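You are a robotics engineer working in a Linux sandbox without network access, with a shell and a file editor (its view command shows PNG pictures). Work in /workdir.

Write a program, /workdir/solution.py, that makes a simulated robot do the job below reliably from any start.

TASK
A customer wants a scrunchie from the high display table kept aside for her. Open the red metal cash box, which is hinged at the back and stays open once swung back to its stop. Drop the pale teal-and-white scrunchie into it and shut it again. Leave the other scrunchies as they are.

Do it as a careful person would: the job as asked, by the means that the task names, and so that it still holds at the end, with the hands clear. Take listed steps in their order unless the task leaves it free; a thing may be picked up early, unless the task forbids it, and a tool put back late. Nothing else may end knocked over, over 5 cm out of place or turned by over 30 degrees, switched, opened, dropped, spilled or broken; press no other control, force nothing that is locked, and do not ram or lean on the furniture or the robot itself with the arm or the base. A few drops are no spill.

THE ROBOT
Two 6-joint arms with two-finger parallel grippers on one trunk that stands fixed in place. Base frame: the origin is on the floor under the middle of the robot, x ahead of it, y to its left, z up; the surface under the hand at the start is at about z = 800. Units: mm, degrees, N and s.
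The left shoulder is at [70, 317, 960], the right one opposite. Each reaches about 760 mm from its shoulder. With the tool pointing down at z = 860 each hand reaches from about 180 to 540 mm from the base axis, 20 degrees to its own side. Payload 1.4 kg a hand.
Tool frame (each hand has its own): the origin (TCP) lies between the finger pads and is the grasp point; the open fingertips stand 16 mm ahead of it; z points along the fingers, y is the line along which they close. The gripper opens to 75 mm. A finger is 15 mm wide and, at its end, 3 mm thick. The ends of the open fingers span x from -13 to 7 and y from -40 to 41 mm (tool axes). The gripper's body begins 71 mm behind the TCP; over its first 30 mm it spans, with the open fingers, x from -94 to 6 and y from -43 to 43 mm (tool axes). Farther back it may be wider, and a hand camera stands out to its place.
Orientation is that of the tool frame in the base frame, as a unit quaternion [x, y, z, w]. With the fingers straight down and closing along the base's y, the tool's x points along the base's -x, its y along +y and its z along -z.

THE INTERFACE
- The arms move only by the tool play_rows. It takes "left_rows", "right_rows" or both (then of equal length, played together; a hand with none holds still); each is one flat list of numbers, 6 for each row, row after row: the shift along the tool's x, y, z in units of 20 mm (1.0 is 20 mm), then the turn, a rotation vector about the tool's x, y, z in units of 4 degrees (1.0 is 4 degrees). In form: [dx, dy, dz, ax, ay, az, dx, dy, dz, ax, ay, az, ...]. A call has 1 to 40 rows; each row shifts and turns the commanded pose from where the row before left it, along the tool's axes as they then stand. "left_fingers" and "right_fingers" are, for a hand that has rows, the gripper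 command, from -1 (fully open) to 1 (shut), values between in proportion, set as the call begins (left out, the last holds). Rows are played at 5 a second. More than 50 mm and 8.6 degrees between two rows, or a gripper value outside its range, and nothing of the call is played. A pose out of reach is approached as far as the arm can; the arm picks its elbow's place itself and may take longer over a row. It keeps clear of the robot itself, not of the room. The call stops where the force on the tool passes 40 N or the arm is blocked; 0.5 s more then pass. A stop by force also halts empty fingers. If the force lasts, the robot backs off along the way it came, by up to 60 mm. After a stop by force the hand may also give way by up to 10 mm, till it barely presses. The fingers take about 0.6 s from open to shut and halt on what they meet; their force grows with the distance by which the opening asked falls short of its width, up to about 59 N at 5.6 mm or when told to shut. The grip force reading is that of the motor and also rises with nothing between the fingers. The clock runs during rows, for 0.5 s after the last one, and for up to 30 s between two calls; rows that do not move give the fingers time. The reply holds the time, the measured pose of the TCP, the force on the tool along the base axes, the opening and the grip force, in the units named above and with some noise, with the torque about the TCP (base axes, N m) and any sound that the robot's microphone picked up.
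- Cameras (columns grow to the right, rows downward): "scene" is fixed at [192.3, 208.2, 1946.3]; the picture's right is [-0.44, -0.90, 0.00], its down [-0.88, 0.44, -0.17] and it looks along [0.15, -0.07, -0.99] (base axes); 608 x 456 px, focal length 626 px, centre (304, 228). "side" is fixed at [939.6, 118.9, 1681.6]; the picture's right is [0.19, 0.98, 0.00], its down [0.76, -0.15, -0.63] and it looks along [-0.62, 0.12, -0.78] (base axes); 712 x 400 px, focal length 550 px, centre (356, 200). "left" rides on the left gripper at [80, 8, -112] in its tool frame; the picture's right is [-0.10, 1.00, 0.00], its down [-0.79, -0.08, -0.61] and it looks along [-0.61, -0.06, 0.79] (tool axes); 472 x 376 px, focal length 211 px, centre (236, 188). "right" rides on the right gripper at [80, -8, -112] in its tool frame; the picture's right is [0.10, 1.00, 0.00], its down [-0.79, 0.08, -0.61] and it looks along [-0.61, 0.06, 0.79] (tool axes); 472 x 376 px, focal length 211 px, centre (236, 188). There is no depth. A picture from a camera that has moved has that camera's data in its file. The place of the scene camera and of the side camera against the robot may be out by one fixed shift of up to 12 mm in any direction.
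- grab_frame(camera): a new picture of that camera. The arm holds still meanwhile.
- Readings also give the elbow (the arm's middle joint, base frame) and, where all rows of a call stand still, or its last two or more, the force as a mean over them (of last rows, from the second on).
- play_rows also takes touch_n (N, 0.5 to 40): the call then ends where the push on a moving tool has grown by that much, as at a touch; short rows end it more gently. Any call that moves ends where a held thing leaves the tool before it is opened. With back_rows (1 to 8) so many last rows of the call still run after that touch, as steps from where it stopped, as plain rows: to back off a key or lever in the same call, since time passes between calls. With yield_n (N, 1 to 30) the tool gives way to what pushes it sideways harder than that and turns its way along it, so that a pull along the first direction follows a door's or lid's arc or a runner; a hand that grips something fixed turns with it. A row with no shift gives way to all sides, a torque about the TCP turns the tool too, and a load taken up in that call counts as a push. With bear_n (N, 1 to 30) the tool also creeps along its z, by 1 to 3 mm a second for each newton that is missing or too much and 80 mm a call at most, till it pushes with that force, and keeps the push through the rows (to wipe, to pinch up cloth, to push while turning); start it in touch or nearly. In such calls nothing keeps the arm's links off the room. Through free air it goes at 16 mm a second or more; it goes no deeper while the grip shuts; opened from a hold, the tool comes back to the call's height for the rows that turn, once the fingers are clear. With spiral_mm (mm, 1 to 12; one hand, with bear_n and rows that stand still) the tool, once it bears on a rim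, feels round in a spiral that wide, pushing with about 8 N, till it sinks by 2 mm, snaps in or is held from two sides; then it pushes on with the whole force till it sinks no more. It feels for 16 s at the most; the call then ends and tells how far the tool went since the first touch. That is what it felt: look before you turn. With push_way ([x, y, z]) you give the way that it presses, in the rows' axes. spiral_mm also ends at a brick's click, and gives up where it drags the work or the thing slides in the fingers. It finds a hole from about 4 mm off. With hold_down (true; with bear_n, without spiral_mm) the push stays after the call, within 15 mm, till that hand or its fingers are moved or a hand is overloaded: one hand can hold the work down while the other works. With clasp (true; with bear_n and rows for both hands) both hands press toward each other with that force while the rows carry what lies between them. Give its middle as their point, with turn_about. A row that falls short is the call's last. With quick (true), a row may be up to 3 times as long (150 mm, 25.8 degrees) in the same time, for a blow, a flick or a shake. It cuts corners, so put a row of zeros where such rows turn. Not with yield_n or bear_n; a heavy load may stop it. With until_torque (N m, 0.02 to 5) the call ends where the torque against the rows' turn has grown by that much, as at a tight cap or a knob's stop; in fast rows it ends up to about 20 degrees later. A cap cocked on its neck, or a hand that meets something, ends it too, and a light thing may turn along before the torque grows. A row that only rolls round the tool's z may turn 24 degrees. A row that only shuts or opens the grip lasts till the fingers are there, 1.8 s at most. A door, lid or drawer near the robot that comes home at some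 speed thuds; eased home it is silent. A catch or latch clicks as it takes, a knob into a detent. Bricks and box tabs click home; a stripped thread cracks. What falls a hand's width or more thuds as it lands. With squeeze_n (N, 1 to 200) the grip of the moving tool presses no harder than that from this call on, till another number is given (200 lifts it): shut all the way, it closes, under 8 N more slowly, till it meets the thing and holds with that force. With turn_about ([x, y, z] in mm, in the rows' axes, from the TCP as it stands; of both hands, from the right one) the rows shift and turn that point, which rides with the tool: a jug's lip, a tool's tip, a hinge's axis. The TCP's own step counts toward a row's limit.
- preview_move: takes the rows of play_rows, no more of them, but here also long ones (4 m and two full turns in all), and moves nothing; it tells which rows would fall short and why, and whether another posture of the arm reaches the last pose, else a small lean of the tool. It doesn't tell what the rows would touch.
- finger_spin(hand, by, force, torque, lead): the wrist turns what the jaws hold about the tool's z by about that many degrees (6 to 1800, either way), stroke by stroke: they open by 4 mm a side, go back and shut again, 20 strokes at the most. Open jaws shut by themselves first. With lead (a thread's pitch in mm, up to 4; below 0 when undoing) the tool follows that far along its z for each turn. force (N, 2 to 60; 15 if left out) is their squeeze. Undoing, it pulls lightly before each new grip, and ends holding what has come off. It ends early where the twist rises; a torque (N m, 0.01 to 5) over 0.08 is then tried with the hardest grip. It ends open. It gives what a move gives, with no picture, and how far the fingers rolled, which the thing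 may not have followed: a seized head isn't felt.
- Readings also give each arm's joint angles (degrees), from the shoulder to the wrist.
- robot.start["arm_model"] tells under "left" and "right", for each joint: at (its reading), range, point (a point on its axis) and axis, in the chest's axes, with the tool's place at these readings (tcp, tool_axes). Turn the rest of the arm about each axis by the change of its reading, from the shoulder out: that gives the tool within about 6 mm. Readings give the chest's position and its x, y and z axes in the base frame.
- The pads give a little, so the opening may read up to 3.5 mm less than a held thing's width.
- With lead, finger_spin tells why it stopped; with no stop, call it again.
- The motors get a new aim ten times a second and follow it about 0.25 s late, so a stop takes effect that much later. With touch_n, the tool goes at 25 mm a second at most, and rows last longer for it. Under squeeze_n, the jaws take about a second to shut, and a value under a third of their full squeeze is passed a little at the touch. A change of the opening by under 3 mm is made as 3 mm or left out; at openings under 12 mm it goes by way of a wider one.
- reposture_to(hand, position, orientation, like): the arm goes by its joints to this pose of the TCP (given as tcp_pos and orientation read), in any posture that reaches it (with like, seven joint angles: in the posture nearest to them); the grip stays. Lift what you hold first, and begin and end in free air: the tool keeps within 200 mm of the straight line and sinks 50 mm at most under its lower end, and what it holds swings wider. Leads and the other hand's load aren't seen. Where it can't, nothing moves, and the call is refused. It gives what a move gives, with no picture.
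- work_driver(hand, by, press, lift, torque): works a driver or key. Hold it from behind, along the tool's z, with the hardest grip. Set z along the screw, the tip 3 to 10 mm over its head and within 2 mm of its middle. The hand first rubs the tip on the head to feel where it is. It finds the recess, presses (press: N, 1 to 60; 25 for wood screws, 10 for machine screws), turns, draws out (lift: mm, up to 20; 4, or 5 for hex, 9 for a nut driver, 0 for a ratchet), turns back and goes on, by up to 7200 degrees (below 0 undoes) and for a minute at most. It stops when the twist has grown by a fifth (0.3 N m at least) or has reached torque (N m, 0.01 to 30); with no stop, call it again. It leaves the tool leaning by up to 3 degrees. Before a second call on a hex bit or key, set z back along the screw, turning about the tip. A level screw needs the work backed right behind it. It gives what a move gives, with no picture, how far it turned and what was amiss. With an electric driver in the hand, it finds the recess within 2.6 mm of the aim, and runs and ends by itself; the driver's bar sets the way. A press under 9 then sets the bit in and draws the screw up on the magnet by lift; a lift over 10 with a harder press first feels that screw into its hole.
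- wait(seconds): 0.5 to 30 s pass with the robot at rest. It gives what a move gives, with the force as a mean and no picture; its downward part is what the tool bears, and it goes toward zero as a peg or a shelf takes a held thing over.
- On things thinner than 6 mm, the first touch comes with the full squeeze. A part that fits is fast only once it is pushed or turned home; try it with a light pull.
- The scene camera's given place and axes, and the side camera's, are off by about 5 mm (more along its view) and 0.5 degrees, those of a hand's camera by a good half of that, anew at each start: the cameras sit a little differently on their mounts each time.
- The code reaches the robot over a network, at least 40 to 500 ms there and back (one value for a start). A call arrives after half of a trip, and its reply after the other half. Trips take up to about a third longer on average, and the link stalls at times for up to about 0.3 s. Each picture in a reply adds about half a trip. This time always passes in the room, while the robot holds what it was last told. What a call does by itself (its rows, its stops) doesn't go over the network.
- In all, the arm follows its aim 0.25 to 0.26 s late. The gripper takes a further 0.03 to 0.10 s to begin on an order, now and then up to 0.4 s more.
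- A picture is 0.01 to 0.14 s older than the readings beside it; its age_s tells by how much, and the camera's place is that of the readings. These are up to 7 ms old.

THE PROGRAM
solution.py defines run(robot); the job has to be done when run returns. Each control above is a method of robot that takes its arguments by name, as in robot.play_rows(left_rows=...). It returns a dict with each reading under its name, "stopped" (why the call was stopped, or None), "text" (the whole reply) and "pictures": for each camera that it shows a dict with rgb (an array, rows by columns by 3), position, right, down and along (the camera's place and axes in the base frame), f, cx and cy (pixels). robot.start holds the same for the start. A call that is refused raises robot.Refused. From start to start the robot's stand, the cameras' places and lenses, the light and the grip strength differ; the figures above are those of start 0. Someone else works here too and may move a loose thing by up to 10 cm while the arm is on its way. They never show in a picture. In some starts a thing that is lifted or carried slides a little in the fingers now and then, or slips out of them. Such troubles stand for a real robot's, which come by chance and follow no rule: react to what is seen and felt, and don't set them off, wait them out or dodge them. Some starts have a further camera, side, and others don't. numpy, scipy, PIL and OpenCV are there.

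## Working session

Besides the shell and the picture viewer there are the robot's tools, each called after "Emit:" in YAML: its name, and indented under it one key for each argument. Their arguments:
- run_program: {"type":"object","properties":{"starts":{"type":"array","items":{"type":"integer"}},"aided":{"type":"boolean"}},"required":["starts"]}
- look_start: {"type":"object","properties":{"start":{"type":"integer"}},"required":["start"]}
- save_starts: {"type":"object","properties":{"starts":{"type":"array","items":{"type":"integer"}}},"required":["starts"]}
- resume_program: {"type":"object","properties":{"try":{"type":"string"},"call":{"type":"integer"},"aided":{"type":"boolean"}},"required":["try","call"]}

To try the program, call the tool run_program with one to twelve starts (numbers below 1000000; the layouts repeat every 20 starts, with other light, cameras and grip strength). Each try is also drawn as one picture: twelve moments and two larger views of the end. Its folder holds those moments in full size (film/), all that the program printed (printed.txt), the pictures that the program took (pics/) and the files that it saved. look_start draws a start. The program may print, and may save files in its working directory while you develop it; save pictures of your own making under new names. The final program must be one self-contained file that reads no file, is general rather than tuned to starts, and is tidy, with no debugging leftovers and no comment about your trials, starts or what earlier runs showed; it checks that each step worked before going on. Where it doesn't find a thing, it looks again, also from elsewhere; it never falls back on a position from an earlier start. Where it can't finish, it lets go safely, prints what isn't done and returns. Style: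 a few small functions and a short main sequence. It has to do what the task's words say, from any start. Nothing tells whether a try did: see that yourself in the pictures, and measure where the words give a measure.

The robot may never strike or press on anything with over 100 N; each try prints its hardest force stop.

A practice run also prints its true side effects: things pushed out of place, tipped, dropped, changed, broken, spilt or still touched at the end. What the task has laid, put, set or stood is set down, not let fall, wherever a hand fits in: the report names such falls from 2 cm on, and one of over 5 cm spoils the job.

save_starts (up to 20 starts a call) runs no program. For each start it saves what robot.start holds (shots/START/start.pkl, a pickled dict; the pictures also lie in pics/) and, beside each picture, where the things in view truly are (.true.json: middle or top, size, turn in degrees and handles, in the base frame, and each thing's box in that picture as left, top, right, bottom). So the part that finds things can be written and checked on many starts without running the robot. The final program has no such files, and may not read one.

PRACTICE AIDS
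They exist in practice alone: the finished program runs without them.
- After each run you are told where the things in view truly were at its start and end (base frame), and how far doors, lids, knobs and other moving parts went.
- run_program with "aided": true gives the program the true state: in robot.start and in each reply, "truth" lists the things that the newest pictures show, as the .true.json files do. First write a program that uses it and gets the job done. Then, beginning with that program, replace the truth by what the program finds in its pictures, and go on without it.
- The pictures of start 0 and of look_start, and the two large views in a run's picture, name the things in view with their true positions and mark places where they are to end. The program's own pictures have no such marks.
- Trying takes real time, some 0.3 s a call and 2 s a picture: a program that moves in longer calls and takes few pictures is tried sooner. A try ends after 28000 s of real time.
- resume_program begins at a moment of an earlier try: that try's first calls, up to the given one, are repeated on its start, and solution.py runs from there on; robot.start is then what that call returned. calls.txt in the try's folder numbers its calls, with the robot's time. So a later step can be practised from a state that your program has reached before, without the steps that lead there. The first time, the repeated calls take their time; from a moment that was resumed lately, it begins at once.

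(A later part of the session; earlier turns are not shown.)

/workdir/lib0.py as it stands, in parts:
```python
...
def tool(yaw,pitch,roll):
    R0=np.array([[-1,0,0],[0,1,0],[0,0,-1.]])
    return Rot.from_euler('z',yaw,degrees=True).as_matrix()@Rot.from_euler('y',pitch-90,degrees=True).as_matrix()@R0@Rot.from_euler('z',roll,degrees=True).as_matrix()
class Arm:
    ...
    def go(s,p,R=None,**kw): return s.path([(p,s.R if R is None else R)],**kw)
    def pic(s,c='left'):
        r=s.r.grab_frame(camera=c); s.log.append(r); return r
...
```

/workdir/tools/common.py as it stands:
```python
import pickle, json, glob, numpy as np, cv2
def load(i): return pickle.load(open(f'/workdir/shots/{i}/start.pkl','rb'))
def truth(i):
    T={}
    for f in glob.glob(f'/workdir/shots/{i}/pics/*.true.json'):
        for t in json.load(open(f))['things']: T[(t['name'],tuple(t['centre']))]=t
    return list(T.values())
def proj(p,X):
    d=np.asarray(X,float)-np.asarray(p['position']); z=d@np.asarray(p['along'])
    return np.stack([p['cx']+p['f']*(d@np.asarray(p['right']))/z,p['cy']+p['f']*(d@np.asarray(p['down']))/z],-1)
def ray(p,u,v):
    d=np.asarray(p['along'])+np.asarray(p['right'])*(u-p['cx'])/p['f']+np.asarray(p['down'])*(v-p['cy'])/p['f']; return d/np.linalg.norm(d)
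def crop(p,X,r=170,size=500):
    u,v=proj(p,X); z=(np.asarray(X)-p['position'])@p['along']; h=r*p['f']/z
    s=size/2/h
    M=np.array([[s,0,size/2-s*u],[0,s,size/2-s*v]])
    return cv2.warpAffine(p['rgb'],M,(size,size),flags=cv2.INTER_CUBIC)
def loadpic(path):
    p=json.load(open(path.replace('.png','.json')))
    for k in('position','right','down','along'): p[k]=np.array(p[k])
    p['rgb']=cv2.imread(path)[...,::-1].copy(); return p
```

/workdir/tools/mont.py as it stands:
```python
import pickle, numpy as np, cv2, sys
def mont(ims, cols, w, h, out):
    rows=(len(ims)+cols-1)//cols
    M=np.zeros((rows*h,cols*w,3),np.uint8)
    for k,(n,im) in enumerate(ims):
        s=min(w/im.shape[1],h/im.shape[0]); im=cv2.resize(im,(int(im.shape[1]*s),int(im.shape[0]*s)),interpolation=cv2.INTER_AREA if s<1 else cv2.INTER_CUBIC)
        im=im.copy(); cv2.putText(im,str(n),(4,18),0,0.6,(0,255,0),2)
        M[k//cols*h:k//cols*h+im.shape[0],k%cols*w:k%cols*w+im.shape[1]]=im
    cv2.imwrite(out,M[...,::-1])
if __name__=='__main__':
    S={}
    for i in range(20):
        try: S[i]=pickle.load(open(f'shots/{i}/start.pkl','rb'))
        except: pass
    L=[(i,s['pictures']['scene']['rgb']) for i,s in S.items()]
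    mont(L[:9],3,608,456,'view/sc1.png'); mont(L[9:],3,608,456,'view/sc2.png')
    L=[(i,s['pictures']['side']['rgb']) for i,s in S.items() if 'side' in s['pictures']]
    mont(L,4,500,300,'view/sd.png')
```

Emit:
run_program:
  starts: [12]
  aided: true

```text
start 12: the program ran to its end; ended at 26 s after 24 calls; force stops 0; side effects: none; picture: runs/002_start12/film.png
truly, at the start (base frame, mm): scrunchie middle [497.0, 473.0, 971.0], turned -10.0 degrees; cash box middle [457.0, 243.0, 826.0], turned -79.0 degrees; shoe riser middle [515.0, -407.0, 828.0], turned 100.0 degrees; sneaker middle [516.0, -412.0, 904.0], turned 94.0 degrees; zip pouch middle [503.0, -165.0, 857.0], turned 100.0 degrees; sneaker middle [656.0, -400.0, 848.0], turned 92.0 degrees; scrunchie middle [458.0, 502.0, 943.0], turned -110.0 degrees; sweater on a hanger middle [156.0, 942.0, 941.0], turned 86.0 degrees; scrunchie middle [489.0, 601.0, 943.0], turned -160.0 degrees; sweater on a hanger middle [111.0, 945.0, 941.0], turned 86.0 degrees; quilted handbag middle [484.0, 25.0, 880.0], turned 100.0 degrees; visor middle [689.0, -121.0, 836.0], turned 96.0 degrees; woven shoulder bag middle [436.0, 11.0, 1072.0], turned 100.0 degrees; pedestal tray middle [521.0, 534.0, 873.0], turned 100.0 degrees; scrunchie middle [526.0, 563.0, 971.0], turned -60.0 degrees; buckle sandal middle [766.0, -423.0, 834.0], turned 112.0 degrees
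truly, at the end (base frame, mm): scrunchie middle [497.0, 473.0, 971.0], turned -10.0 degrees; cash box middle [457.0, 243.0, 826.0], turned -79.0 degrees; cash box lid middle [455.0, 243.0, 876.0], turned to -0.0 degrees (shut 0.0, open 105.0); shoe riser middle [515.0, -407.0, 828.0], turned 100.0 degrees; sneaker middle [516.0, -412.0, 904.0], turned 94.0 degrees; zip pouch middle [503.0, -165.0, 857.0], turned 100.0 degrees; quilted handbag middle [484.0, 25.0, 880.0], turned 100.0 degrees; woven shoulder bag middle [436.0, 11.0, 1072.0], turned 100.0 degrees; scrunchie middle [558.0, 469.0, 943.0], turned 100.0 degrees; scrunchie middle [458.0, 502.0, 943.0], turned -110.0 degrees; sneaker middle [656.0, -400.0, 848.0], turned 92.0 degrees; pedestal tray middle [521.0, 534.0, 873.0], turned 100.0 degrees; scrunchie middle [526.0, 563.0, 971.0], turned -60.0 degrees; visor middle [689.0, -121.0, 836.0], turned 96.0 degrees; scrunchie middle [585.0, 565.0, 943.0], turned 150.0 degrees; sunglasses middle [633.0, 490.0, 826.0], turned 82.0 degrees
truly, parts that move: cash box lid turns from 0 (shut) to 105 (open) degrees: -0 at the start, -0 to -0 on the way, -0 at the end
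 w 75.1 0.0 stop None []
time: 1.3
left_tcp_pos: [187.3, 624.5, 887.0]
left_orientation: [-0.001, 1.0, 0.006, -0.001]
left_ft_force: [-0.1, 0.1, -0.6]
left_mean force: [0.15, 0.09, -0.22]
left_moment: [-0.01, -0.03, 0.02]
left_width: 75.1
left_finger_force: 0.0
left_joint angles: [-62.0, 23.2, 0.0, 97.9, 58.3, 90.4, -61.9]
left_elbow: [118.0, 410.1, 1203.0]
right_tcp_pos: [397.4, -302.5, 884.6]
right_orientation: [-0.001, 1.0, -0.003, 0.002]
right_ft_force: [-0.2, -0.2, -0.7]
right_mean force: [-0.15, -0.22, 0.0]
right_moment: [0.03, 0.03, -0.04]
right_width: 75.1
right_finger_force: 0.1
right_joint angles: [-0.2, 26.7, 0.0, 93.3, 59.8, 90.3, -0.3]
right_elbow: [198.9, -301.0, 1196.2]
left joints allow a turn about the tool's z of: [50.0, -190.0]
chest position: [-0.0, 0.1, 959.9]
chest axes: [[1.0, 0.0, 0.0], [0.0, 1.0, 0.0], [0.0, 0.0, 1.0]]
dict_keys(['stopped', 'text', 'time', 'left_tcp_pos', 'left_orientation', 'left_ft_force', 'left_mean force', 'left_moment', 'left_width', 'left_finger_force', 'left_joint angles', 'left_elbow', 'right_tcp_pos', 'right_orientation', 'right_ft_force', 'right_mean force', 'right_moment', 'right_width', 'right_finger_force', 'right_joint angles', 'right_elbow', "left joints allow a turn about the tool's z of", 'chest position', 'chest axes', 'truth', 'pictures'])
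t 2.6 cmd [187.2 624.5 887. ] err [0.1 0.  0. ] [-0.   0.  -0.1] F [-0.6, 0.2, -0.1] w 75.1 0.1 stop None []
t 4.8 cmd [ 210.  470. 1050.] err [-1.4  1.5 -2.9] [-0.2  0.4 -0.1] F [0.0, 0.3, -2.5] w 75.1 0.1 stop None []
t 7.7 cmd [ 361.   265.1 1050. ] err [-2.1  0.9  0.7] [-0.4 -0.3 -0.4] F [-3.4, 0.4, -4.0] w 75.1 0.1 stop None []
taken dict_keys(['stopped', 'text', 'taken', 'truth', 'pictures'])
t 9.8 cmd [349. 222. 960.] err [-0.7 -0.4 -1.1] [-0.3  0.4 -0.4] F [4.4, -0.4, 1.0] w 75.1 0.0 stop None []
t 11.5 cmd [339.2 220.1 920. ] err [-1.8 -1.7 -1.1] [-0.3  0.4 -0.3] F [2.2, 0.1, 0.4] w 75.1 0.1 stop None []
t 14.6 cmd [339.2 220.1 930. ] err [-0.5 -1.4 -1.3] [-0.2  0.5  0.3] F [2.0, -1.5, 0.9] w 75.1 0.1 stop None []
t 17.5 cmd [329.4 218.2 900. ] err [-0.4 -0.8 -0.9] [-0.2  0.5  0.1] F [2.8, -2.0, 0.6] w 75.1 0.1 stop None []
t 19.9 cmd [339.2 220.1 880. ] err [ 0.2 -0.6  2.3] [-0.1 -0.2  0.5] F [0.0, -0.7, 1.5] w 0.0 41.9 stop None []
t 22.6 cmd [329.4 218.2 950. ] err [-1.3  1.7 -3.4] [ 0.4  0.4 -0.2] F [0.9, 0.7, -2.0] w 75.1 0.2 stop None []
t 25.1 cmd [457. 243. 950.] err [-1.4  1.4  0.3] [ 0.2 -0.3  0.3] F [-5.3, 1.7, -2.1] w 75.1 0.0 stop None []
```

```bash
cd /workdir; ls runs/002_start12 runs/002_start12/pics | tr '\n' ' '; head -c 1200 runs/002_start12/printed.txt; cd tools;  python3 -c "
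from common import *
from mont import mont
L=[(f.split('/')[-1],cv2.imread(f)[...,::-1]) for f in sorted(glob.glob('../runs/002_start12/pics/*left.png'))]
mont(L[-6:],3,660,526,'../view/a.png')
L=[(f.split('/')[-1],cv2.imread(f)[...,::-1]) for f in sorted(glob.glob('../runs/002_start12/pics/*_s*.png'))]
mont(L[-6:],2,712,456,'../view/b.png')
"
```

```text
runs/002_start12: calls.txt film film.png log.pkl pics printed.txt solution.py  runs/002_start12/pics: 000_left.json 000_left.png 000_right.json 000_right.png 000_scene.json 000_scene.png 000_side.json 000_side.png 006_left.json 006_left.png 008_left.json 008_left.png 010_left.json 010_left.png 013_left.json 013_left.png 015_left.json 015_left.png 016_scene.json 016_scene.png 017_side.json 017_side.png 019_left.json 019_left.png 020_scene.json 020_scene.png 021_side.json 021_side.png 024_left.json 024_left.png 025_scene.json 025_scene.png 026_side.json 026_side.png [{'name': 'scrunchie', 'centre': [497.0, 473.0, 971.0], 'size': [88.0, 84.0, 28.0], 'yaw': -10.0, 'tilt': 1, 'foot_top_z': [957.0, 986.0]}, {'name': 'cash box', 'centre': [457.0, 243.0, 826.0], 'size': [250.0, 168.0, 53.0], 'yaw': -79.0, 'tilt': 0, 'foot_top_z': [800.0, 853.0]}, {'name': 'shoe riser', 'centre': [515.0, -407.0, 828.0], 'size': [160.0, 100.0, 56.0], 'yaw': 100.0, 'tilt': 0, 'foot_top_z': [800.0, 856.0]}, {'name': 'sneaker', 'centre': [516.0, -412.0, 904.0], 'size': [250.0, 85.0, 97.0], 'yaw': 94.0, 'tilt': 0, 'foot_top_z': [856.0, 953.0]}, {'name': 'zip pouch', 'centre': [503.0, -165.0, 857.0], 'size': [176.0, 41.0, 115.0], 'yaw': 100.0, 'tilt': 0, 'foot_top_z': [800.0, 915.0]}, {'name': 'sneaker', 'centre': [656.0, -400.0, 848.0], 'size': [250.0, 85.0, 97.0], 'yaw': 92.0, 'tilt': 0, 'foot_top_z': [800.0, 897.0]}, {'name': 'scrunchie', 'centre':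 [458.0, 502.0, 943.0], 'size': [88.0, 84.0, 28.0], 'yaw': -110.0, 'tilt': 0, 'foot_top_z': [929.0, 957.0]}, {'name': 'sweater on a hanger', 'centre': [156.0, 942.0, 941.0], 'size': [570.0, 23.0, 747.0], 'yaw': 86.0, 'tilt': 0, 'foot_top_z': [567.0, 1314.0]}, {'name': 'scrunchie', 'centre': [489.0, 601.0, 943.0], 'size': [88.0
```

View /workdir/view/a.png

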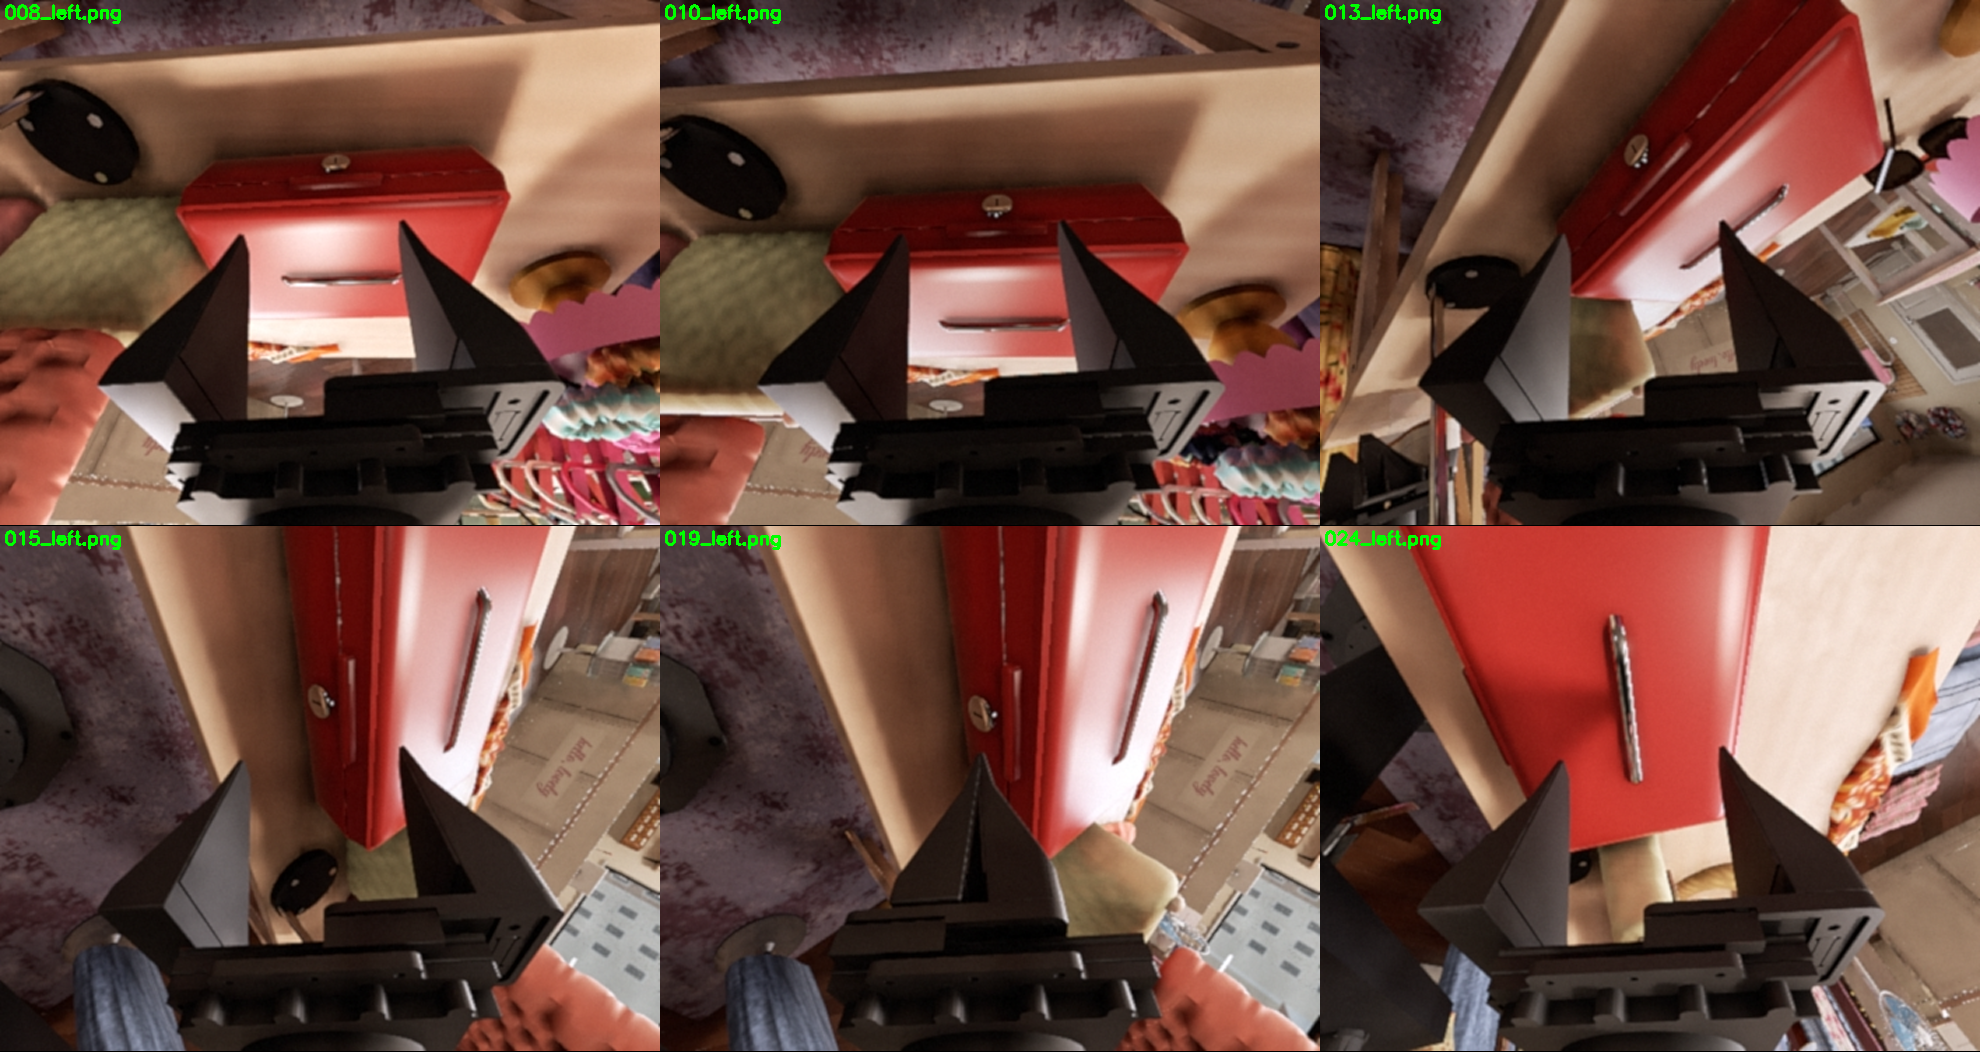

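View /workdir/view/b.png

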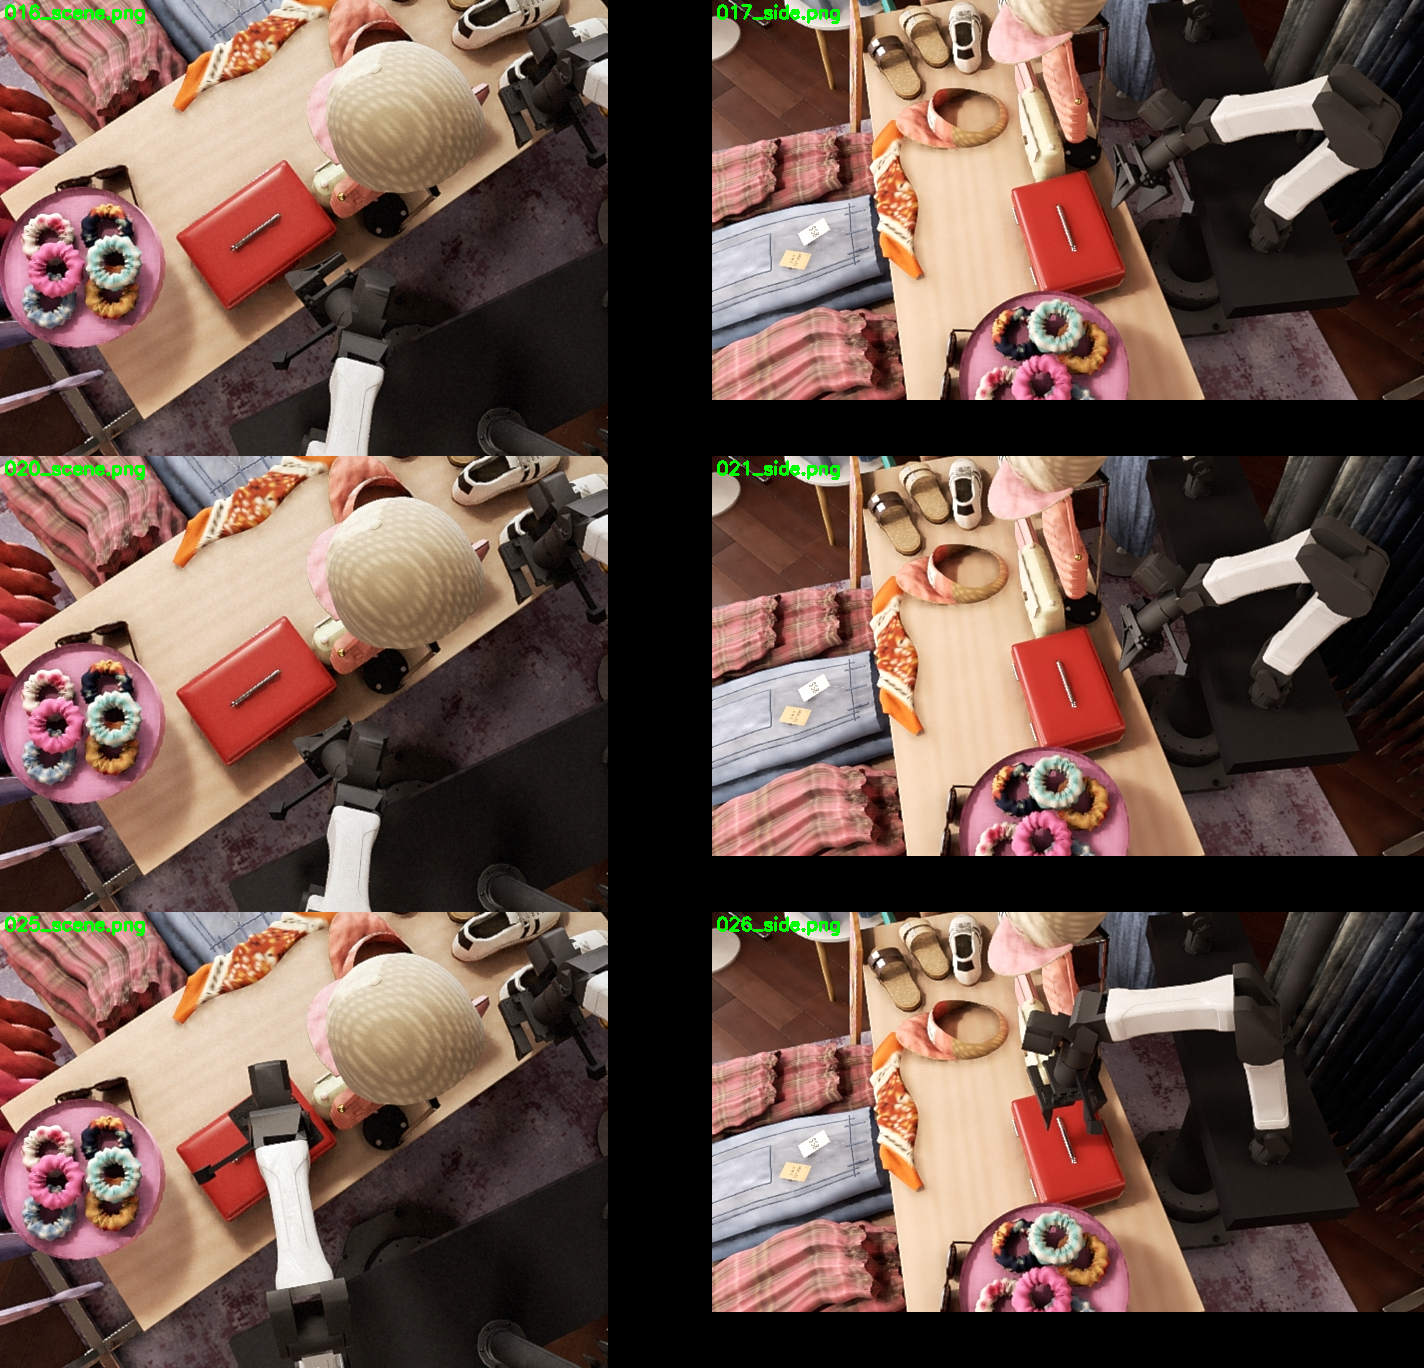

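```bash
cd /workdir/tools; cat >> common.py <<'E'
def zoom(im,x0,y0,x1,y1,s,gamma=1.0,grid=20):
    M=np.array([[s,0,-s*x0],[0,s,-s*y0]],float)
    o=cv2.warpAffine(im,M,(int((x1-x0)*s),int((y1-y0)*s)),flags=cv2.INTER_CUBIC)
    o=(255*(o/255.)**gamma).astype(np.uint8)
    if grid:
        for x in range((x0+grid-1)//grid*grid,x1,grid):
            cv2.line(o,(int((x-x0)*s),0),(int((x-x0)*s),8),(0,255,255),1); cv2.putText(o,str(x),(int((x-x0)*s)-10,20),0,0.4,(0,255,255),1)
        for y in range((y0+grid-1)//grid*grid,y1,grid):
            cv2.line(o,(0,int((y-y0)*s)),(8,int((y-y0)*s)),(0,255,255),1); cv2.putText(o,str(y),(10,int((y-y0)*s)+4),0,0.4,(0,255,255),1)
    return o
def save(path,im): cv2.imwrite(path,im[...,::-1])
E
python3 -c "
from common import *
d='../runs/002_start12/pics/'
a=zoom(loadpic(d+'010_left.png')['rgb'],100,110,400,270,6,0.6)
b=zoom(loadpic(d+'019_left.png')['rgb'],200,20,400,250,4.5,0.6)
c=zoom(loadpic(d+'013_left.png')['rgb'],160,0,410,230,3.6,0.6)
c=np.pad(c,((0,b.shape[0]-c.shape[0]),(0,0),(0,0)))
save('../view/a.png',np.vstack([a,np.hstack([b,c])]))
"
```

```text
(no output)
```

View /workdir/view/a.png

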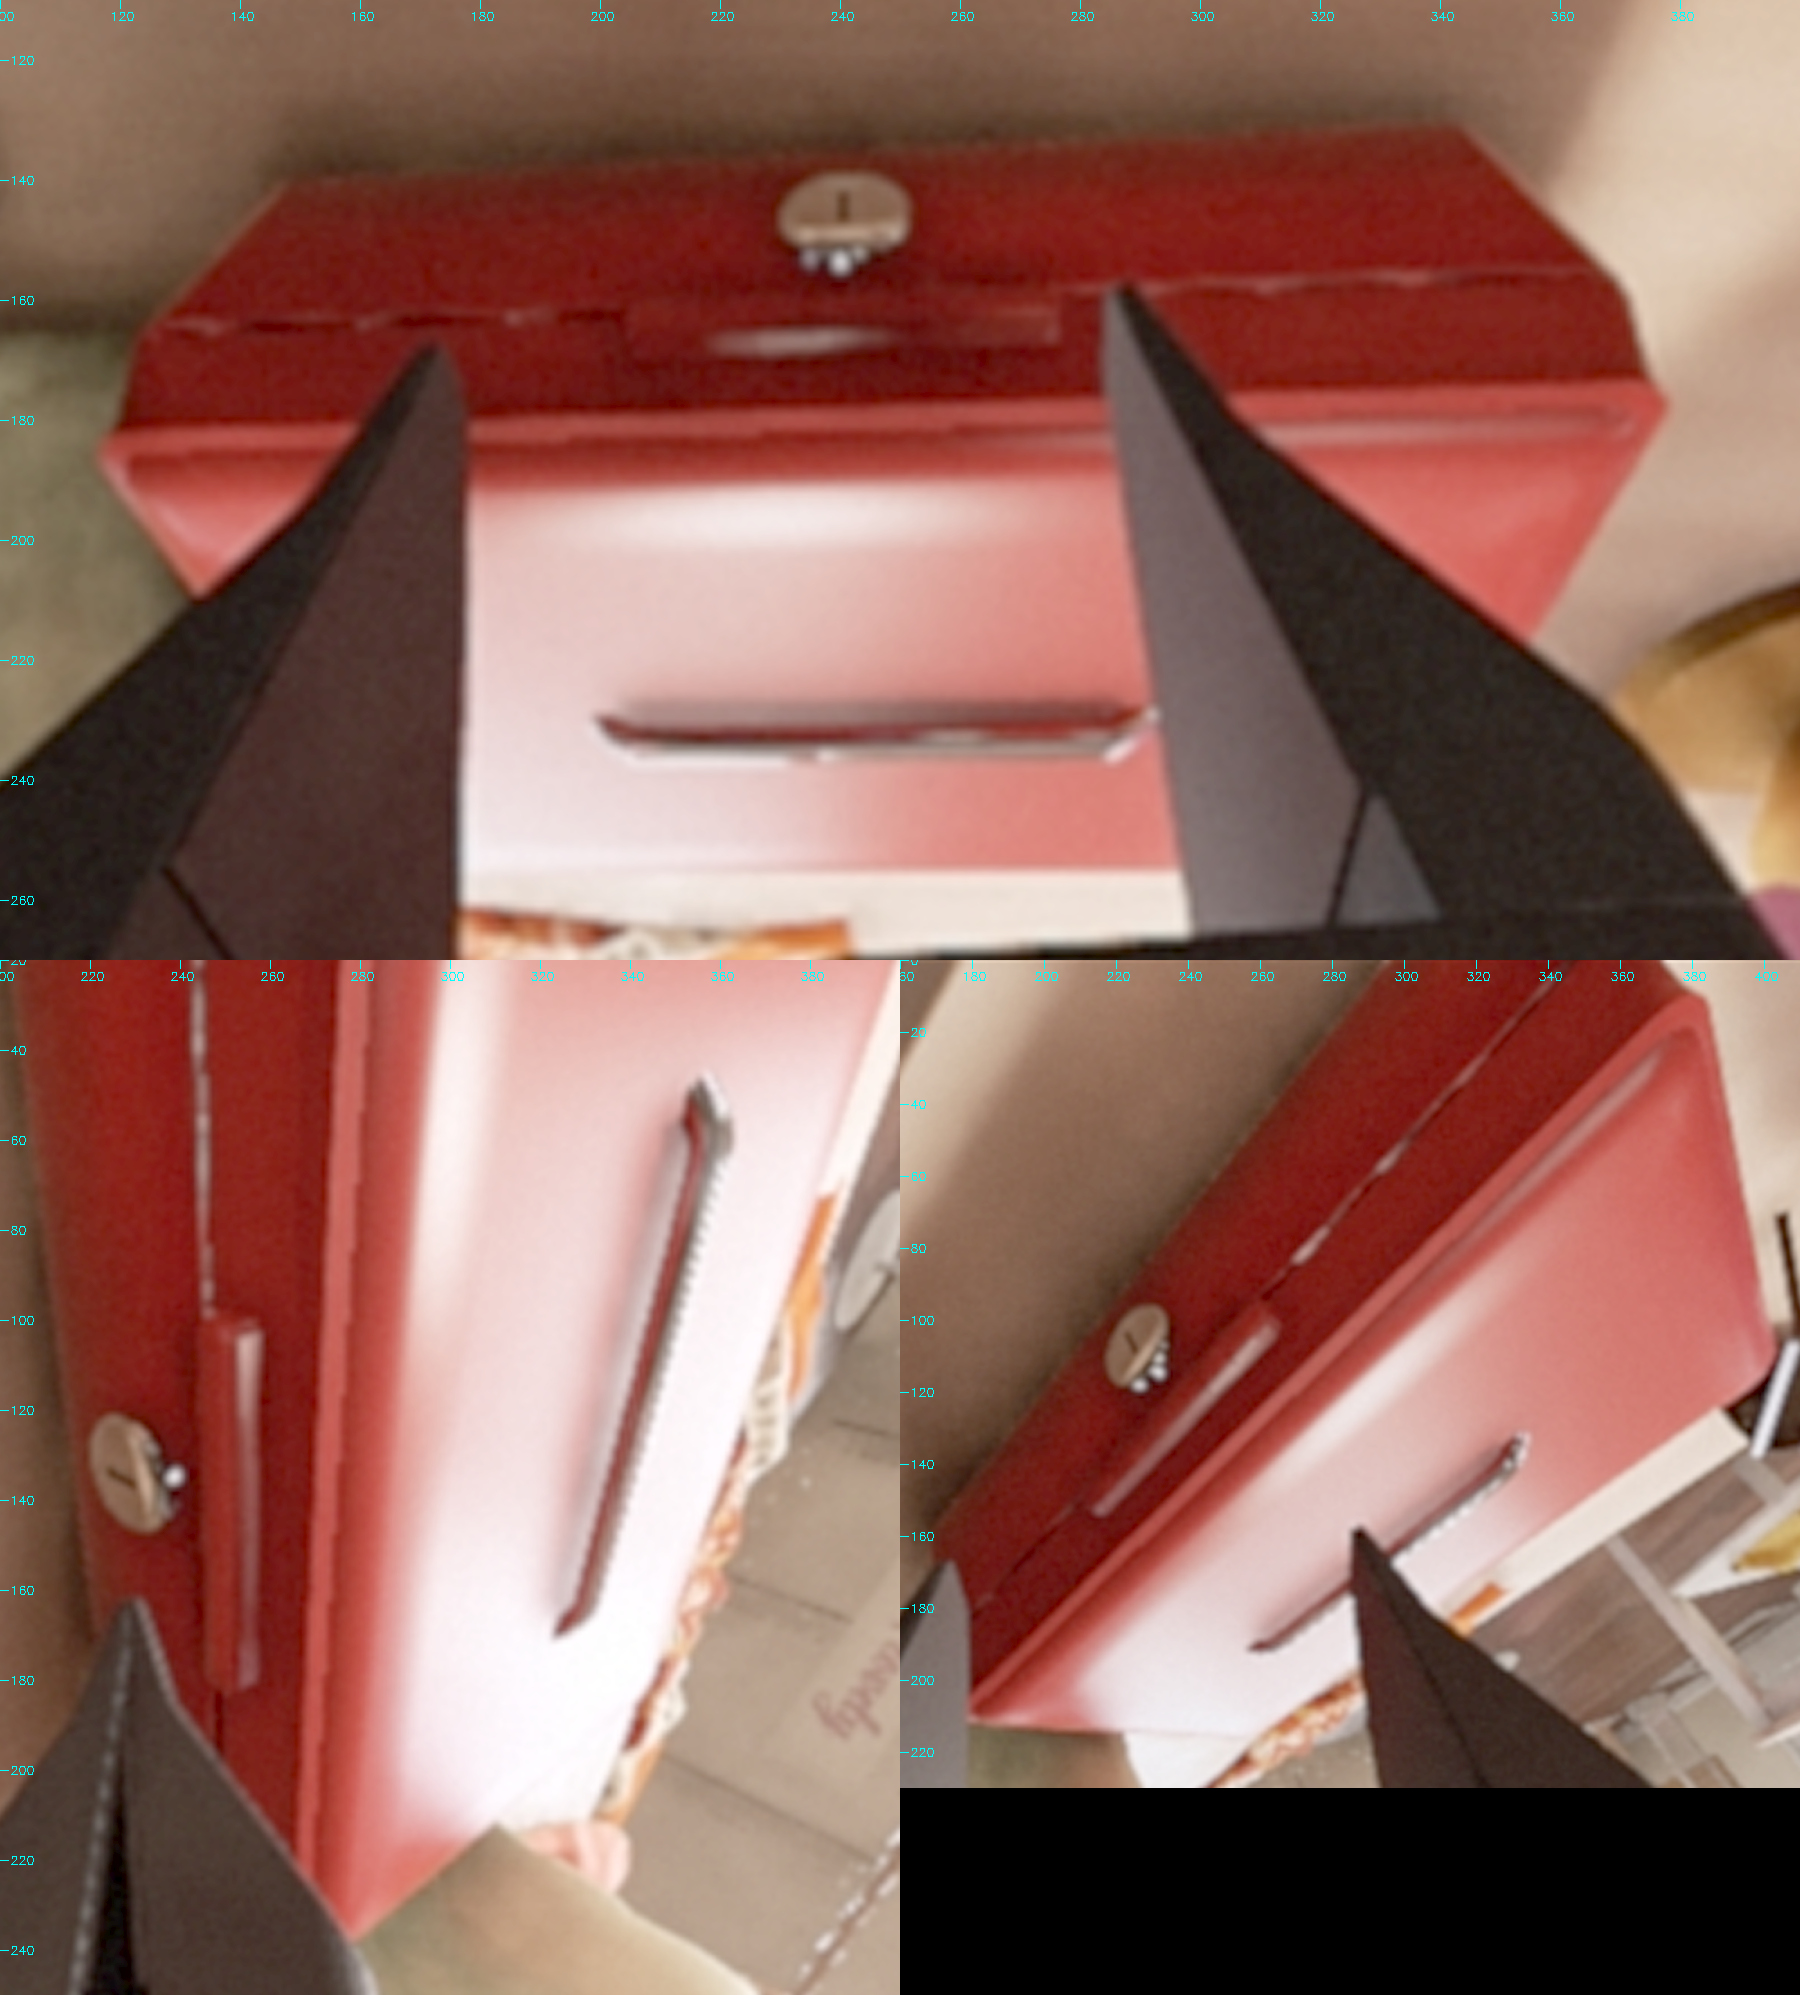

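```bash
cd /workdir/tools; cat > ba.py <<'E'
from common import *
from scipy.optimize import least_squares
from scipy.spatial.transform import Rotation as Rot
np.set_printoptions(precision=1,suppress=True,linewidth=200)
d='../runs/002_start12/pics/'
P0=dict(dfb=-80,wb=122,dfs=-80,dft=-80,wt=122,zt=78,dl=-87,wl=35,zl0=54,zl1=60,dlw=-80,dk=-85,zk=35,wh=50,zh=86,dto=-76,wto=125,db=78)
names=list(P0)
def model(p):
    M={}
    for s,n in((1,'+'),(-1,'-')):
        M['B'+n]=(p['dfb'],s*p['wb'],0); M['S'+n]=(p['dfs'],s*124,53); M['T'+n]=(p['dft'],s*p['wt'],p['zt']); M['U'+n]=(p['dto'],s*p['wto'],p['zt'])
        M['Lb'+n]=(p['dl'],s*p['wl'],p['zl0']);M['Lt'+n]=(p['dl'],s*p['wl'],p['zl1']);M['Li'+n]=(p['dlw'],s*p['wl'],p['zl1']);M['H'+n]=(0,s*p['wh'],p['zh']);M['R'+n]=(p['db'],s*p['wto'],p['zt'])
    M['K']=(p['dk'],0,p['zk']); return M
obs={'010':{'B-':(148.3,140.5),'B+':(343.3,130.5),'S-':(125,164.7),'S+':(369.7,155.8),'T-':(120,181),'T+':(374,173.5),'U-':(116.3,185.5),'U+':(378,177.5),'Lb-':(204,161),'Lb+':(276.5,158.5),'Li+':(276,167),'K':(240.5,144.5),'H-':(200,230),'H+':(292.5,228.8)},
'019':{'K':(226.7,134.9),'Lb+':(245.1,100),'Lt+':(252.9,101.8),'Li+':(258.2,101.8),'Lb-':(246.7,181.8),'Lt-':(252.9,181.8),'Li-':(256.9,181.1),'H+':(356.2,46.2),'H-':(323.3,170),'U-':(277.8,237.8)},
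'013':{'K':(224.4,106.4),'Lb+':(259.2,95),'Lt+':(263.3,100),'Lt-':(214.2,152.2),'T+':(379.4,9.7),'U+':(384.2,13.3),'U-':(178.9,210.6),'H+':(332.8,132.5),'H-':(257.8,191.1),'R+':(402.2,112.5)}}
pics={k:loadpic(d+k+'_left.png') for k in obs}
Rb=Rot.from_euler('z',11,degrees=True).as_matrix(); c=np.array([457,243,800.])
def adj(p,x):
    q=dict(p); R=Rot.from_rotvec(np.radians(x[3:])).as_matrix()
    q['position']=p['position']+x[:3]
    for k in('right','down','along'): q[k]=R@p[k]
    return q
def res(x):
    p=dict(zip(names,x)); M=model(p); r=[]
    for i,k in enumerate(obs):
        e=x[len(names)+6*i:][:6]; q=adj(pics[k],e)
        for n,uv in obs[k].items(): r+=list(proj(q,c+Rb@M[n])-np.array(uv)-0.5)
        r+=list(e[:3]/20)+list(e[3:]/10)
    r+=list((x[:len(names)]-np.array(list(P0.values())))/10)
    return np.array(r)
r=least_squares(res,np.r_[list(P0.values()),np.zeros(6*len(obs))])
print(dict(zip(names,np.round(r.x,1).tolist()))); print(r.x[len(names):].reshape(-1,6)); print(r.fun)
E
python3 ba.py
```

```text
{'dfb': -73.8, 'wb': 117.4, 'dfs': -78.9, 'dft': -75.3, 'wt': 122.7, 'zt': 74.6, 'dl': -85.0, 'wl': 34.7, 'zl0': 57.8, 'zl1': 64.5, 'dlw': -80.1, 'dk': -84.3, 'zk': 31.6, 'wh': 55.0, 'zh': 84.6, 'dto': -68.4, 'wto': 126.3, 'db': 93.2}
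[[ 3.4  7.1  4.2 -3.3  0.3  1. ]
 [ 2.4  7.2 -5.3 -3.2 -0.9 -2. ]
 [-0.3  1.8 -2.1 -2.6 -0.8  0.8]]
[ 0.1 -0.2  0.2  0.1 -0.5  0.4 -0.5 -0.3 -1.2  0.8  1.6  0.2  2.4  1.1 -1.2  1.5  1.  -0.8 -0.6 -1.2  0.2 -1.2  0.2 -0.8 -1.4  0.1 -0.7  0.4  0.2  0.4  0.2 -0.3  0.   0.1  0.5  0.2  0.1  0.9 -0.9
  1.3 -0.9 -0.9  2.4 -2.1  1.4  1.2  1.4 -0.7 -0.7 -0.7  1.8 -1.4 -5.5  2.1  0.1  0.4 -0.3 -0.3 -0.1 -0.2  0.4 -0.2  1.3 -0.6  0.5 -0.8 -1.3  0.9 -1.3  0.7  1.  -0.4  1.1 -0.  -1.1  0.2 -1.4  0.8
  0.6 -0.6 -0.   0.1 -0.1 -0.3 -0.1  0.1  0.6 -0.5  0.1  0.5  0.1 -0.3  0.2 -0.   0.4  0.4 -0.   0.1 -0.3  0.5 -0.1  0.8  0.1  1.5]
```

```bash
cd /workdir/tools; python3 -c "
from common import *
d='../runs/002_start12/pics/'
for n,(y0,y1) in (('008',(45,18)),('010',(72,43))):
  im=loadpic(d+n+'_left.png')['rgb'].astype(float).sum(2)
  im=cv2.GaussianBlur(im,(0,0),1)
  xs=np.arange(10,470,20);ys=[]
  for x in xs:
    yc=int(y0+(y1-y0)*x/472); seg=im[max(yc-10,0):yc+10,x]; g=np.gradient(seg); i=np.clip(np.argmax(g),1,len(g)-2)
    ys.append(max(yc-10,0)+i+0.5*(g[i-1]-g[i+1])/(g[i-1]-2*g[i]+g[i+1]))
  ys=np.array(ys); print(np.round(ys-np.polyval(np.polyfit(xs,ys,1),xs),1))
a=zoom(loadpic(d+'006_left.png')['rgb'],0,0,472,376,2,0.7,40)
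b=zoom(loadpic(d+'008_left.png')['rgb'],0,0,472,376,2,0.7,40)
save('../view/a.png',np.hstack([a,b]))
"
```

```text
[ 1.2 -6.   0.4  0.9  0.9  0.7  0.6  0.7  0.5  0.4  0.5  0.4  0.4  0.3
  0.1 -0.2 -0.1 -0.2 -0.1 -0.4 -0.3 -0.5 -0.5]
[-8.7 -8.4  3.3  3.   2.5  2.7  2.5  2.2  2.   1.6  1.3  1.1  0.9  0.6
  0.4  0.1 -0.4 -0.6 -0.8 -1.  -1.1 -1.4 -1.8]
```

View /workdir/view/a.png

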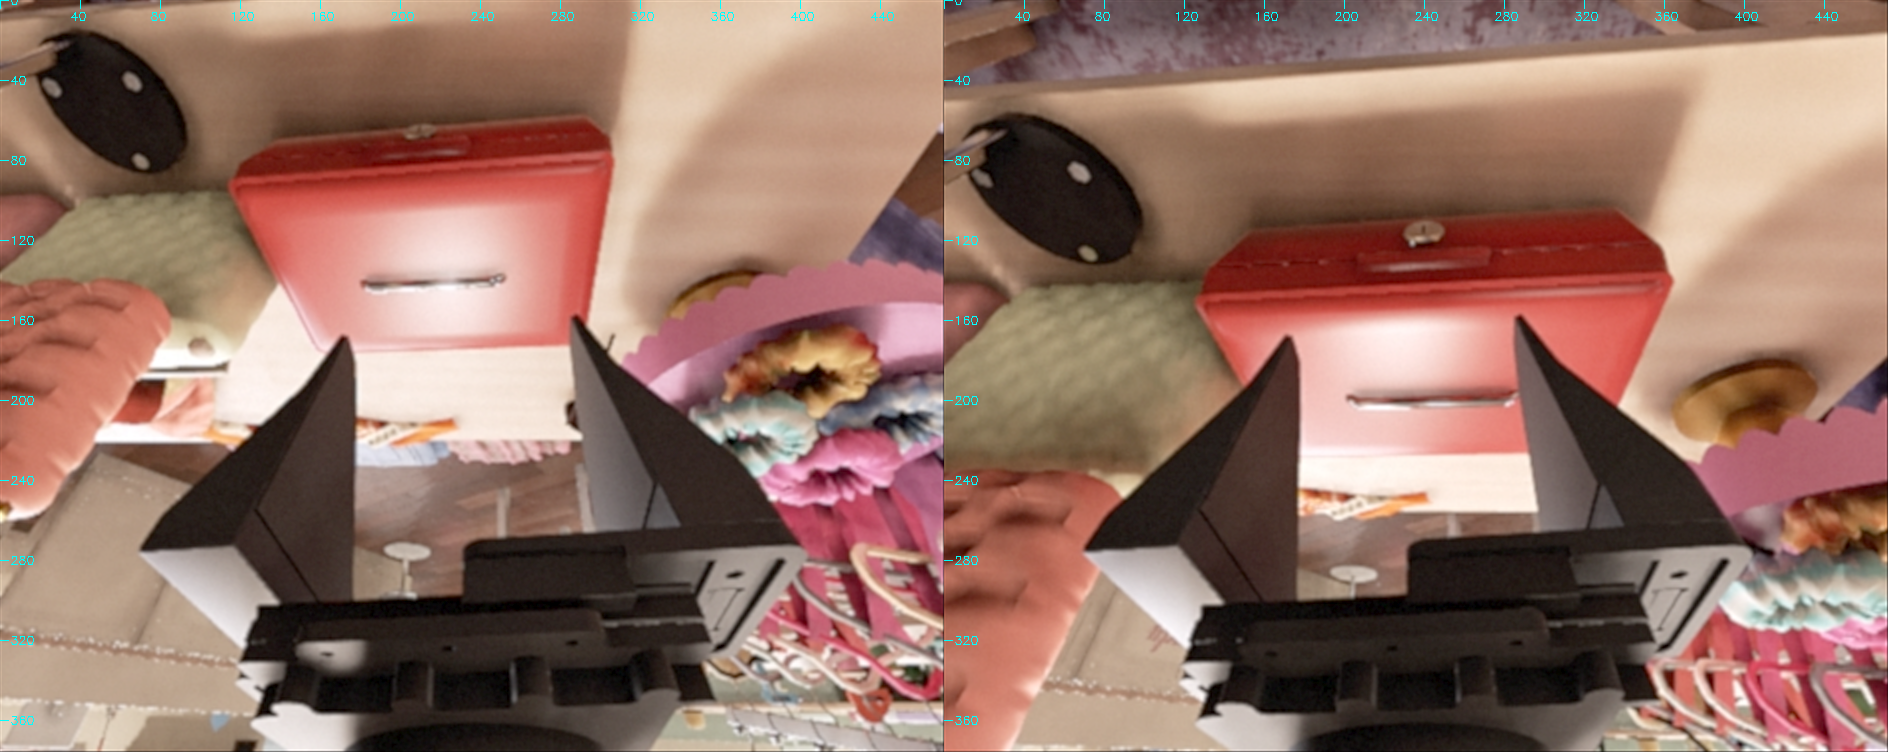

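```bash
cd /workdir; cat > body.py <<'E'
def run(robot):
    a=Arm(robot)
    b=[t for t in robot.start['truth'] if t['name']=='cash box'][0]
    c=np.array(b['centre']);c[2]=0
    d=np.array([np.cos(np.radians(11)),np.sin(np.radians(11)),0]); l=np.array([-d[1],d[0],0])
    def B(x,y,z): return c+d*x+l*y+[0,0,z]
    a.go([210,470,1050],tool(10,80,0))
    a.go(B(-60,40,1030),tool(0,90,0),still=2); a.pic()
    a.go(B(-30,30,980),tool(0,90,0),still=2); a.pic()
    a.go(B(-130,30,940),tool(-10,65,0),still=2); a.pic()
    a.go(B(-150,30,950),tool(-10,50,90),still=2); a.pic()
    a.go(B(-150,50,890),tool(-10,40,90),still=2,left_fingers=1); a.pic()
    a.go(B(-125,30,865),tool(-25,35,90),still=2); a.pic()
    a.go(B(-120,10,865),tool(-35,35,90),still=2); a.pic()
    a.go(B(-120,25,870),tool(11,35,90),still=2); a.pic()
    a.go(B(-150,25,890),tool(11,40,90),still=2,left_fingers=-1); a.pic(); a.pic('side')
    a.go(B(-190,25,900),tool(11,40,90),still=2); a.pic()
    a.go(B(-120,25,970),tool(11,60,90),still=2); a.pic()
    a.go(B(0,25,1000),tool(0,70,90),still=2); a.pic()
    a.save()
E
cat lib0.py body.py > solution.py
```

```text
(no output)
```

Emit:
run_program:
  starts: [4]
  aided: true

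```text
start 4: the program ran to its end; ended at 28 s after 26 calls; force stops 0; side effects: none; picture: runs/003_start4/film.png
truly, at the start (base frame, mm): scrunchie middle [497.0, 473.0, 971.0], turned -10.0 degrees; cash box middle [457.0, 243.0, 826.0], turned -79.0 degrees; shoe riser middle [515.0, -407.0, 828.0], turned 100.0 degrees; sneaker middle [516.0, -412.0, 904.0], turned 94.0 degrees; zip pouch middle [503.0, -165.0, 857.0], turned 100.0 degrees; sneaker middle [656.0, -400.0, 848.0], turned 92.0 degrees; scrunchie middle [458.0, 502.0, 943.0], turned -110.0 degrees; scrunchie middle [489.0, 601.0, 943.0], turned -160.0 degrees; sweater on a hanger middle [156.0, 942.0, 941.0], turned 86.0 degrees; sweater on a hanger middle [111.0, 945.0, 941.0], turned 86.0 degrees; quilted handbag middle [484.0, 25.0, 880.0], turned 100.0 degrees; visor middle [689.0, -121.0, 836.0], turned 96.0 degrees; pedestal tray middle [521.0, 534.0, 873.0], turned 100.0 degrees; sweater on a hanger middle [65.0, 949.0, 941.0], turned 86.0 degrees; woven shoulder bag middle [436.0, 11.0, 1072.0], turned 100.0 degrees; scrunchie middle [526.0, 563.0, 971.0], turned -60.0 degrees
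truly, at the end (base frame, mm): scrunchie middle [497.0, 473.0, 971.0], turned -10.0 degrees; cash box middle [457.0, 243.0, 826.0], turned -79.0 degrees; shoe riser middle [515.0, -407.0, 828.0], turned 100.0 degrees; sneaker middle [516.0, -412.0, 904.0], turned 94.0 degrees; zip pouch middle [503.0, -165.0, 857.0], turned 100.0 degrees; scrunchie middle [458.0, 502.0, 943.0], turned -110.0 degrees; cash box lid middle [455.0, 243.0, 876.0], turned to -0.0 degrees (shut 0.0, open 105.0); scrunchie middle [558.0, 469.0, 943.0], turned 100.0 degrees; scrunchie middle [526.0, 563.0, 971.0], turned -60.0 degrees; pedestal tray middle [521.0, 534.0, 873.0], turned 100.0 degrees; scrunchie middle [489.0, 601.0, 943.0], turned -160.0 degrees; sneaker middle [656.0, -400.0, 848.0], turned 92.0 degrees; scrunchie middle [585.0, 565.0, 943.0], turned 150.0 degrees; quilted handbag middle [484.0, 25.0, 880.0], turned 100.0 degrees; woven shoulder bag middle [436.0, 11.0, 1072.0], turned 100.0 degrees; visor middle [689.0, -121.0, 836.0], turned 96.0 degrees
truly, parts that move: cash box lid turns from 0 (shut) to 105 (open) degrees: -0 at the start, -0 to -0 on the way, -0 at the end
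t 2.3 cmd [ 210.  470. 1050.] err [-1.7  1.8 -3.3] [ 0.   0.4 -0.2] F [-2.5, -1.4, -4.0] w 74.9 0.1 stop None []
t 4.5 cmd [ 390.5  270.8 1030. ] err [-34.7  36.    3.7] [-0.2 -2.3  1.7] F [-5.3, 0.5, -3.0] w 74.9 0.1 stop None []
t 6.1 cmd [421.8 266.7 980. ] err [-32.3  37.3   8. ] [-0.3 -2.6  1.8] F [0.3, 1.2, 1.1] w 74.9 0.0 stop None []
t 8.4 cmd [323.7 247.6 940. ] err [-27.6  35.2   2.1] [ 0.4 -1.9  2.1] F [3.1, 1.0, 0.9] w 74.9 0.1 stop None []
t 12.8 cmd [304.  243.8 950. ] err [-27.8  33.2   2.1] [-0.1 -2.4  2.1] F [1.0, 0.2, 1.2] w 74.9 0.1 stop None []
t 14.2 cmd [300.2 263.5 890. ] err [-26.3  29.9  11.7] [ 0.4 -0.4  1.9] F [-0.4, -2.2, 2.9] w 0.0 44.6 stop None []
t 15.3 cmd [328.6 248.6 865. ] err [-54.2  44.2  36. ] [ 1.7  4.3 16.8] F [-1.9, -0.8, 0.6] w 0.0 44.2 stop None []
t 16.9 cmd [337.3 229.9 865. ] err [-49.9  48.   35. ] [ 1.6  4.  16.8] F [-1.7, -1.1, 1.8] w 0.0 44.8 stop None []
t 19.8 cmd [334.4 244.6 870. ] err [-54.7  46.5  31.5] [ 1.7  4.5 16.2] F [0.0, 3.0, 0.1] w 0.0 44.7 stop None []
t 21.5 cmd [305.  238.9 890. ] err [-48.9  39.6  33.5] [ 2.4  4.1 16.4] F [-0.1, 1.6, -2.1] w 74.9 0.0 stop None []
t 22.9 cmd [265.7 231.3 900. ] err [-33.6  29.7  33.3] [ 2.   4.5 15.1] F [3.3, 2.6, -1.2] w 74.9 0.1 stop None []
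t 25.0 cmd [334.4 244.6 970. ] err [-38.1  50.6  28.8] [ 1.7  3.7 16.7] F [-3.1, -0.1, -3.3] w 74.9 0.0 stop None []
t 27.3 cmd [ 452.2  267.5 1000. ] err [-48.6  81.5  23.7] [ 1.7  3.9 16.7] F [-4.1, 0.8, -1.3] w 74.9 0.2 stop None []
```

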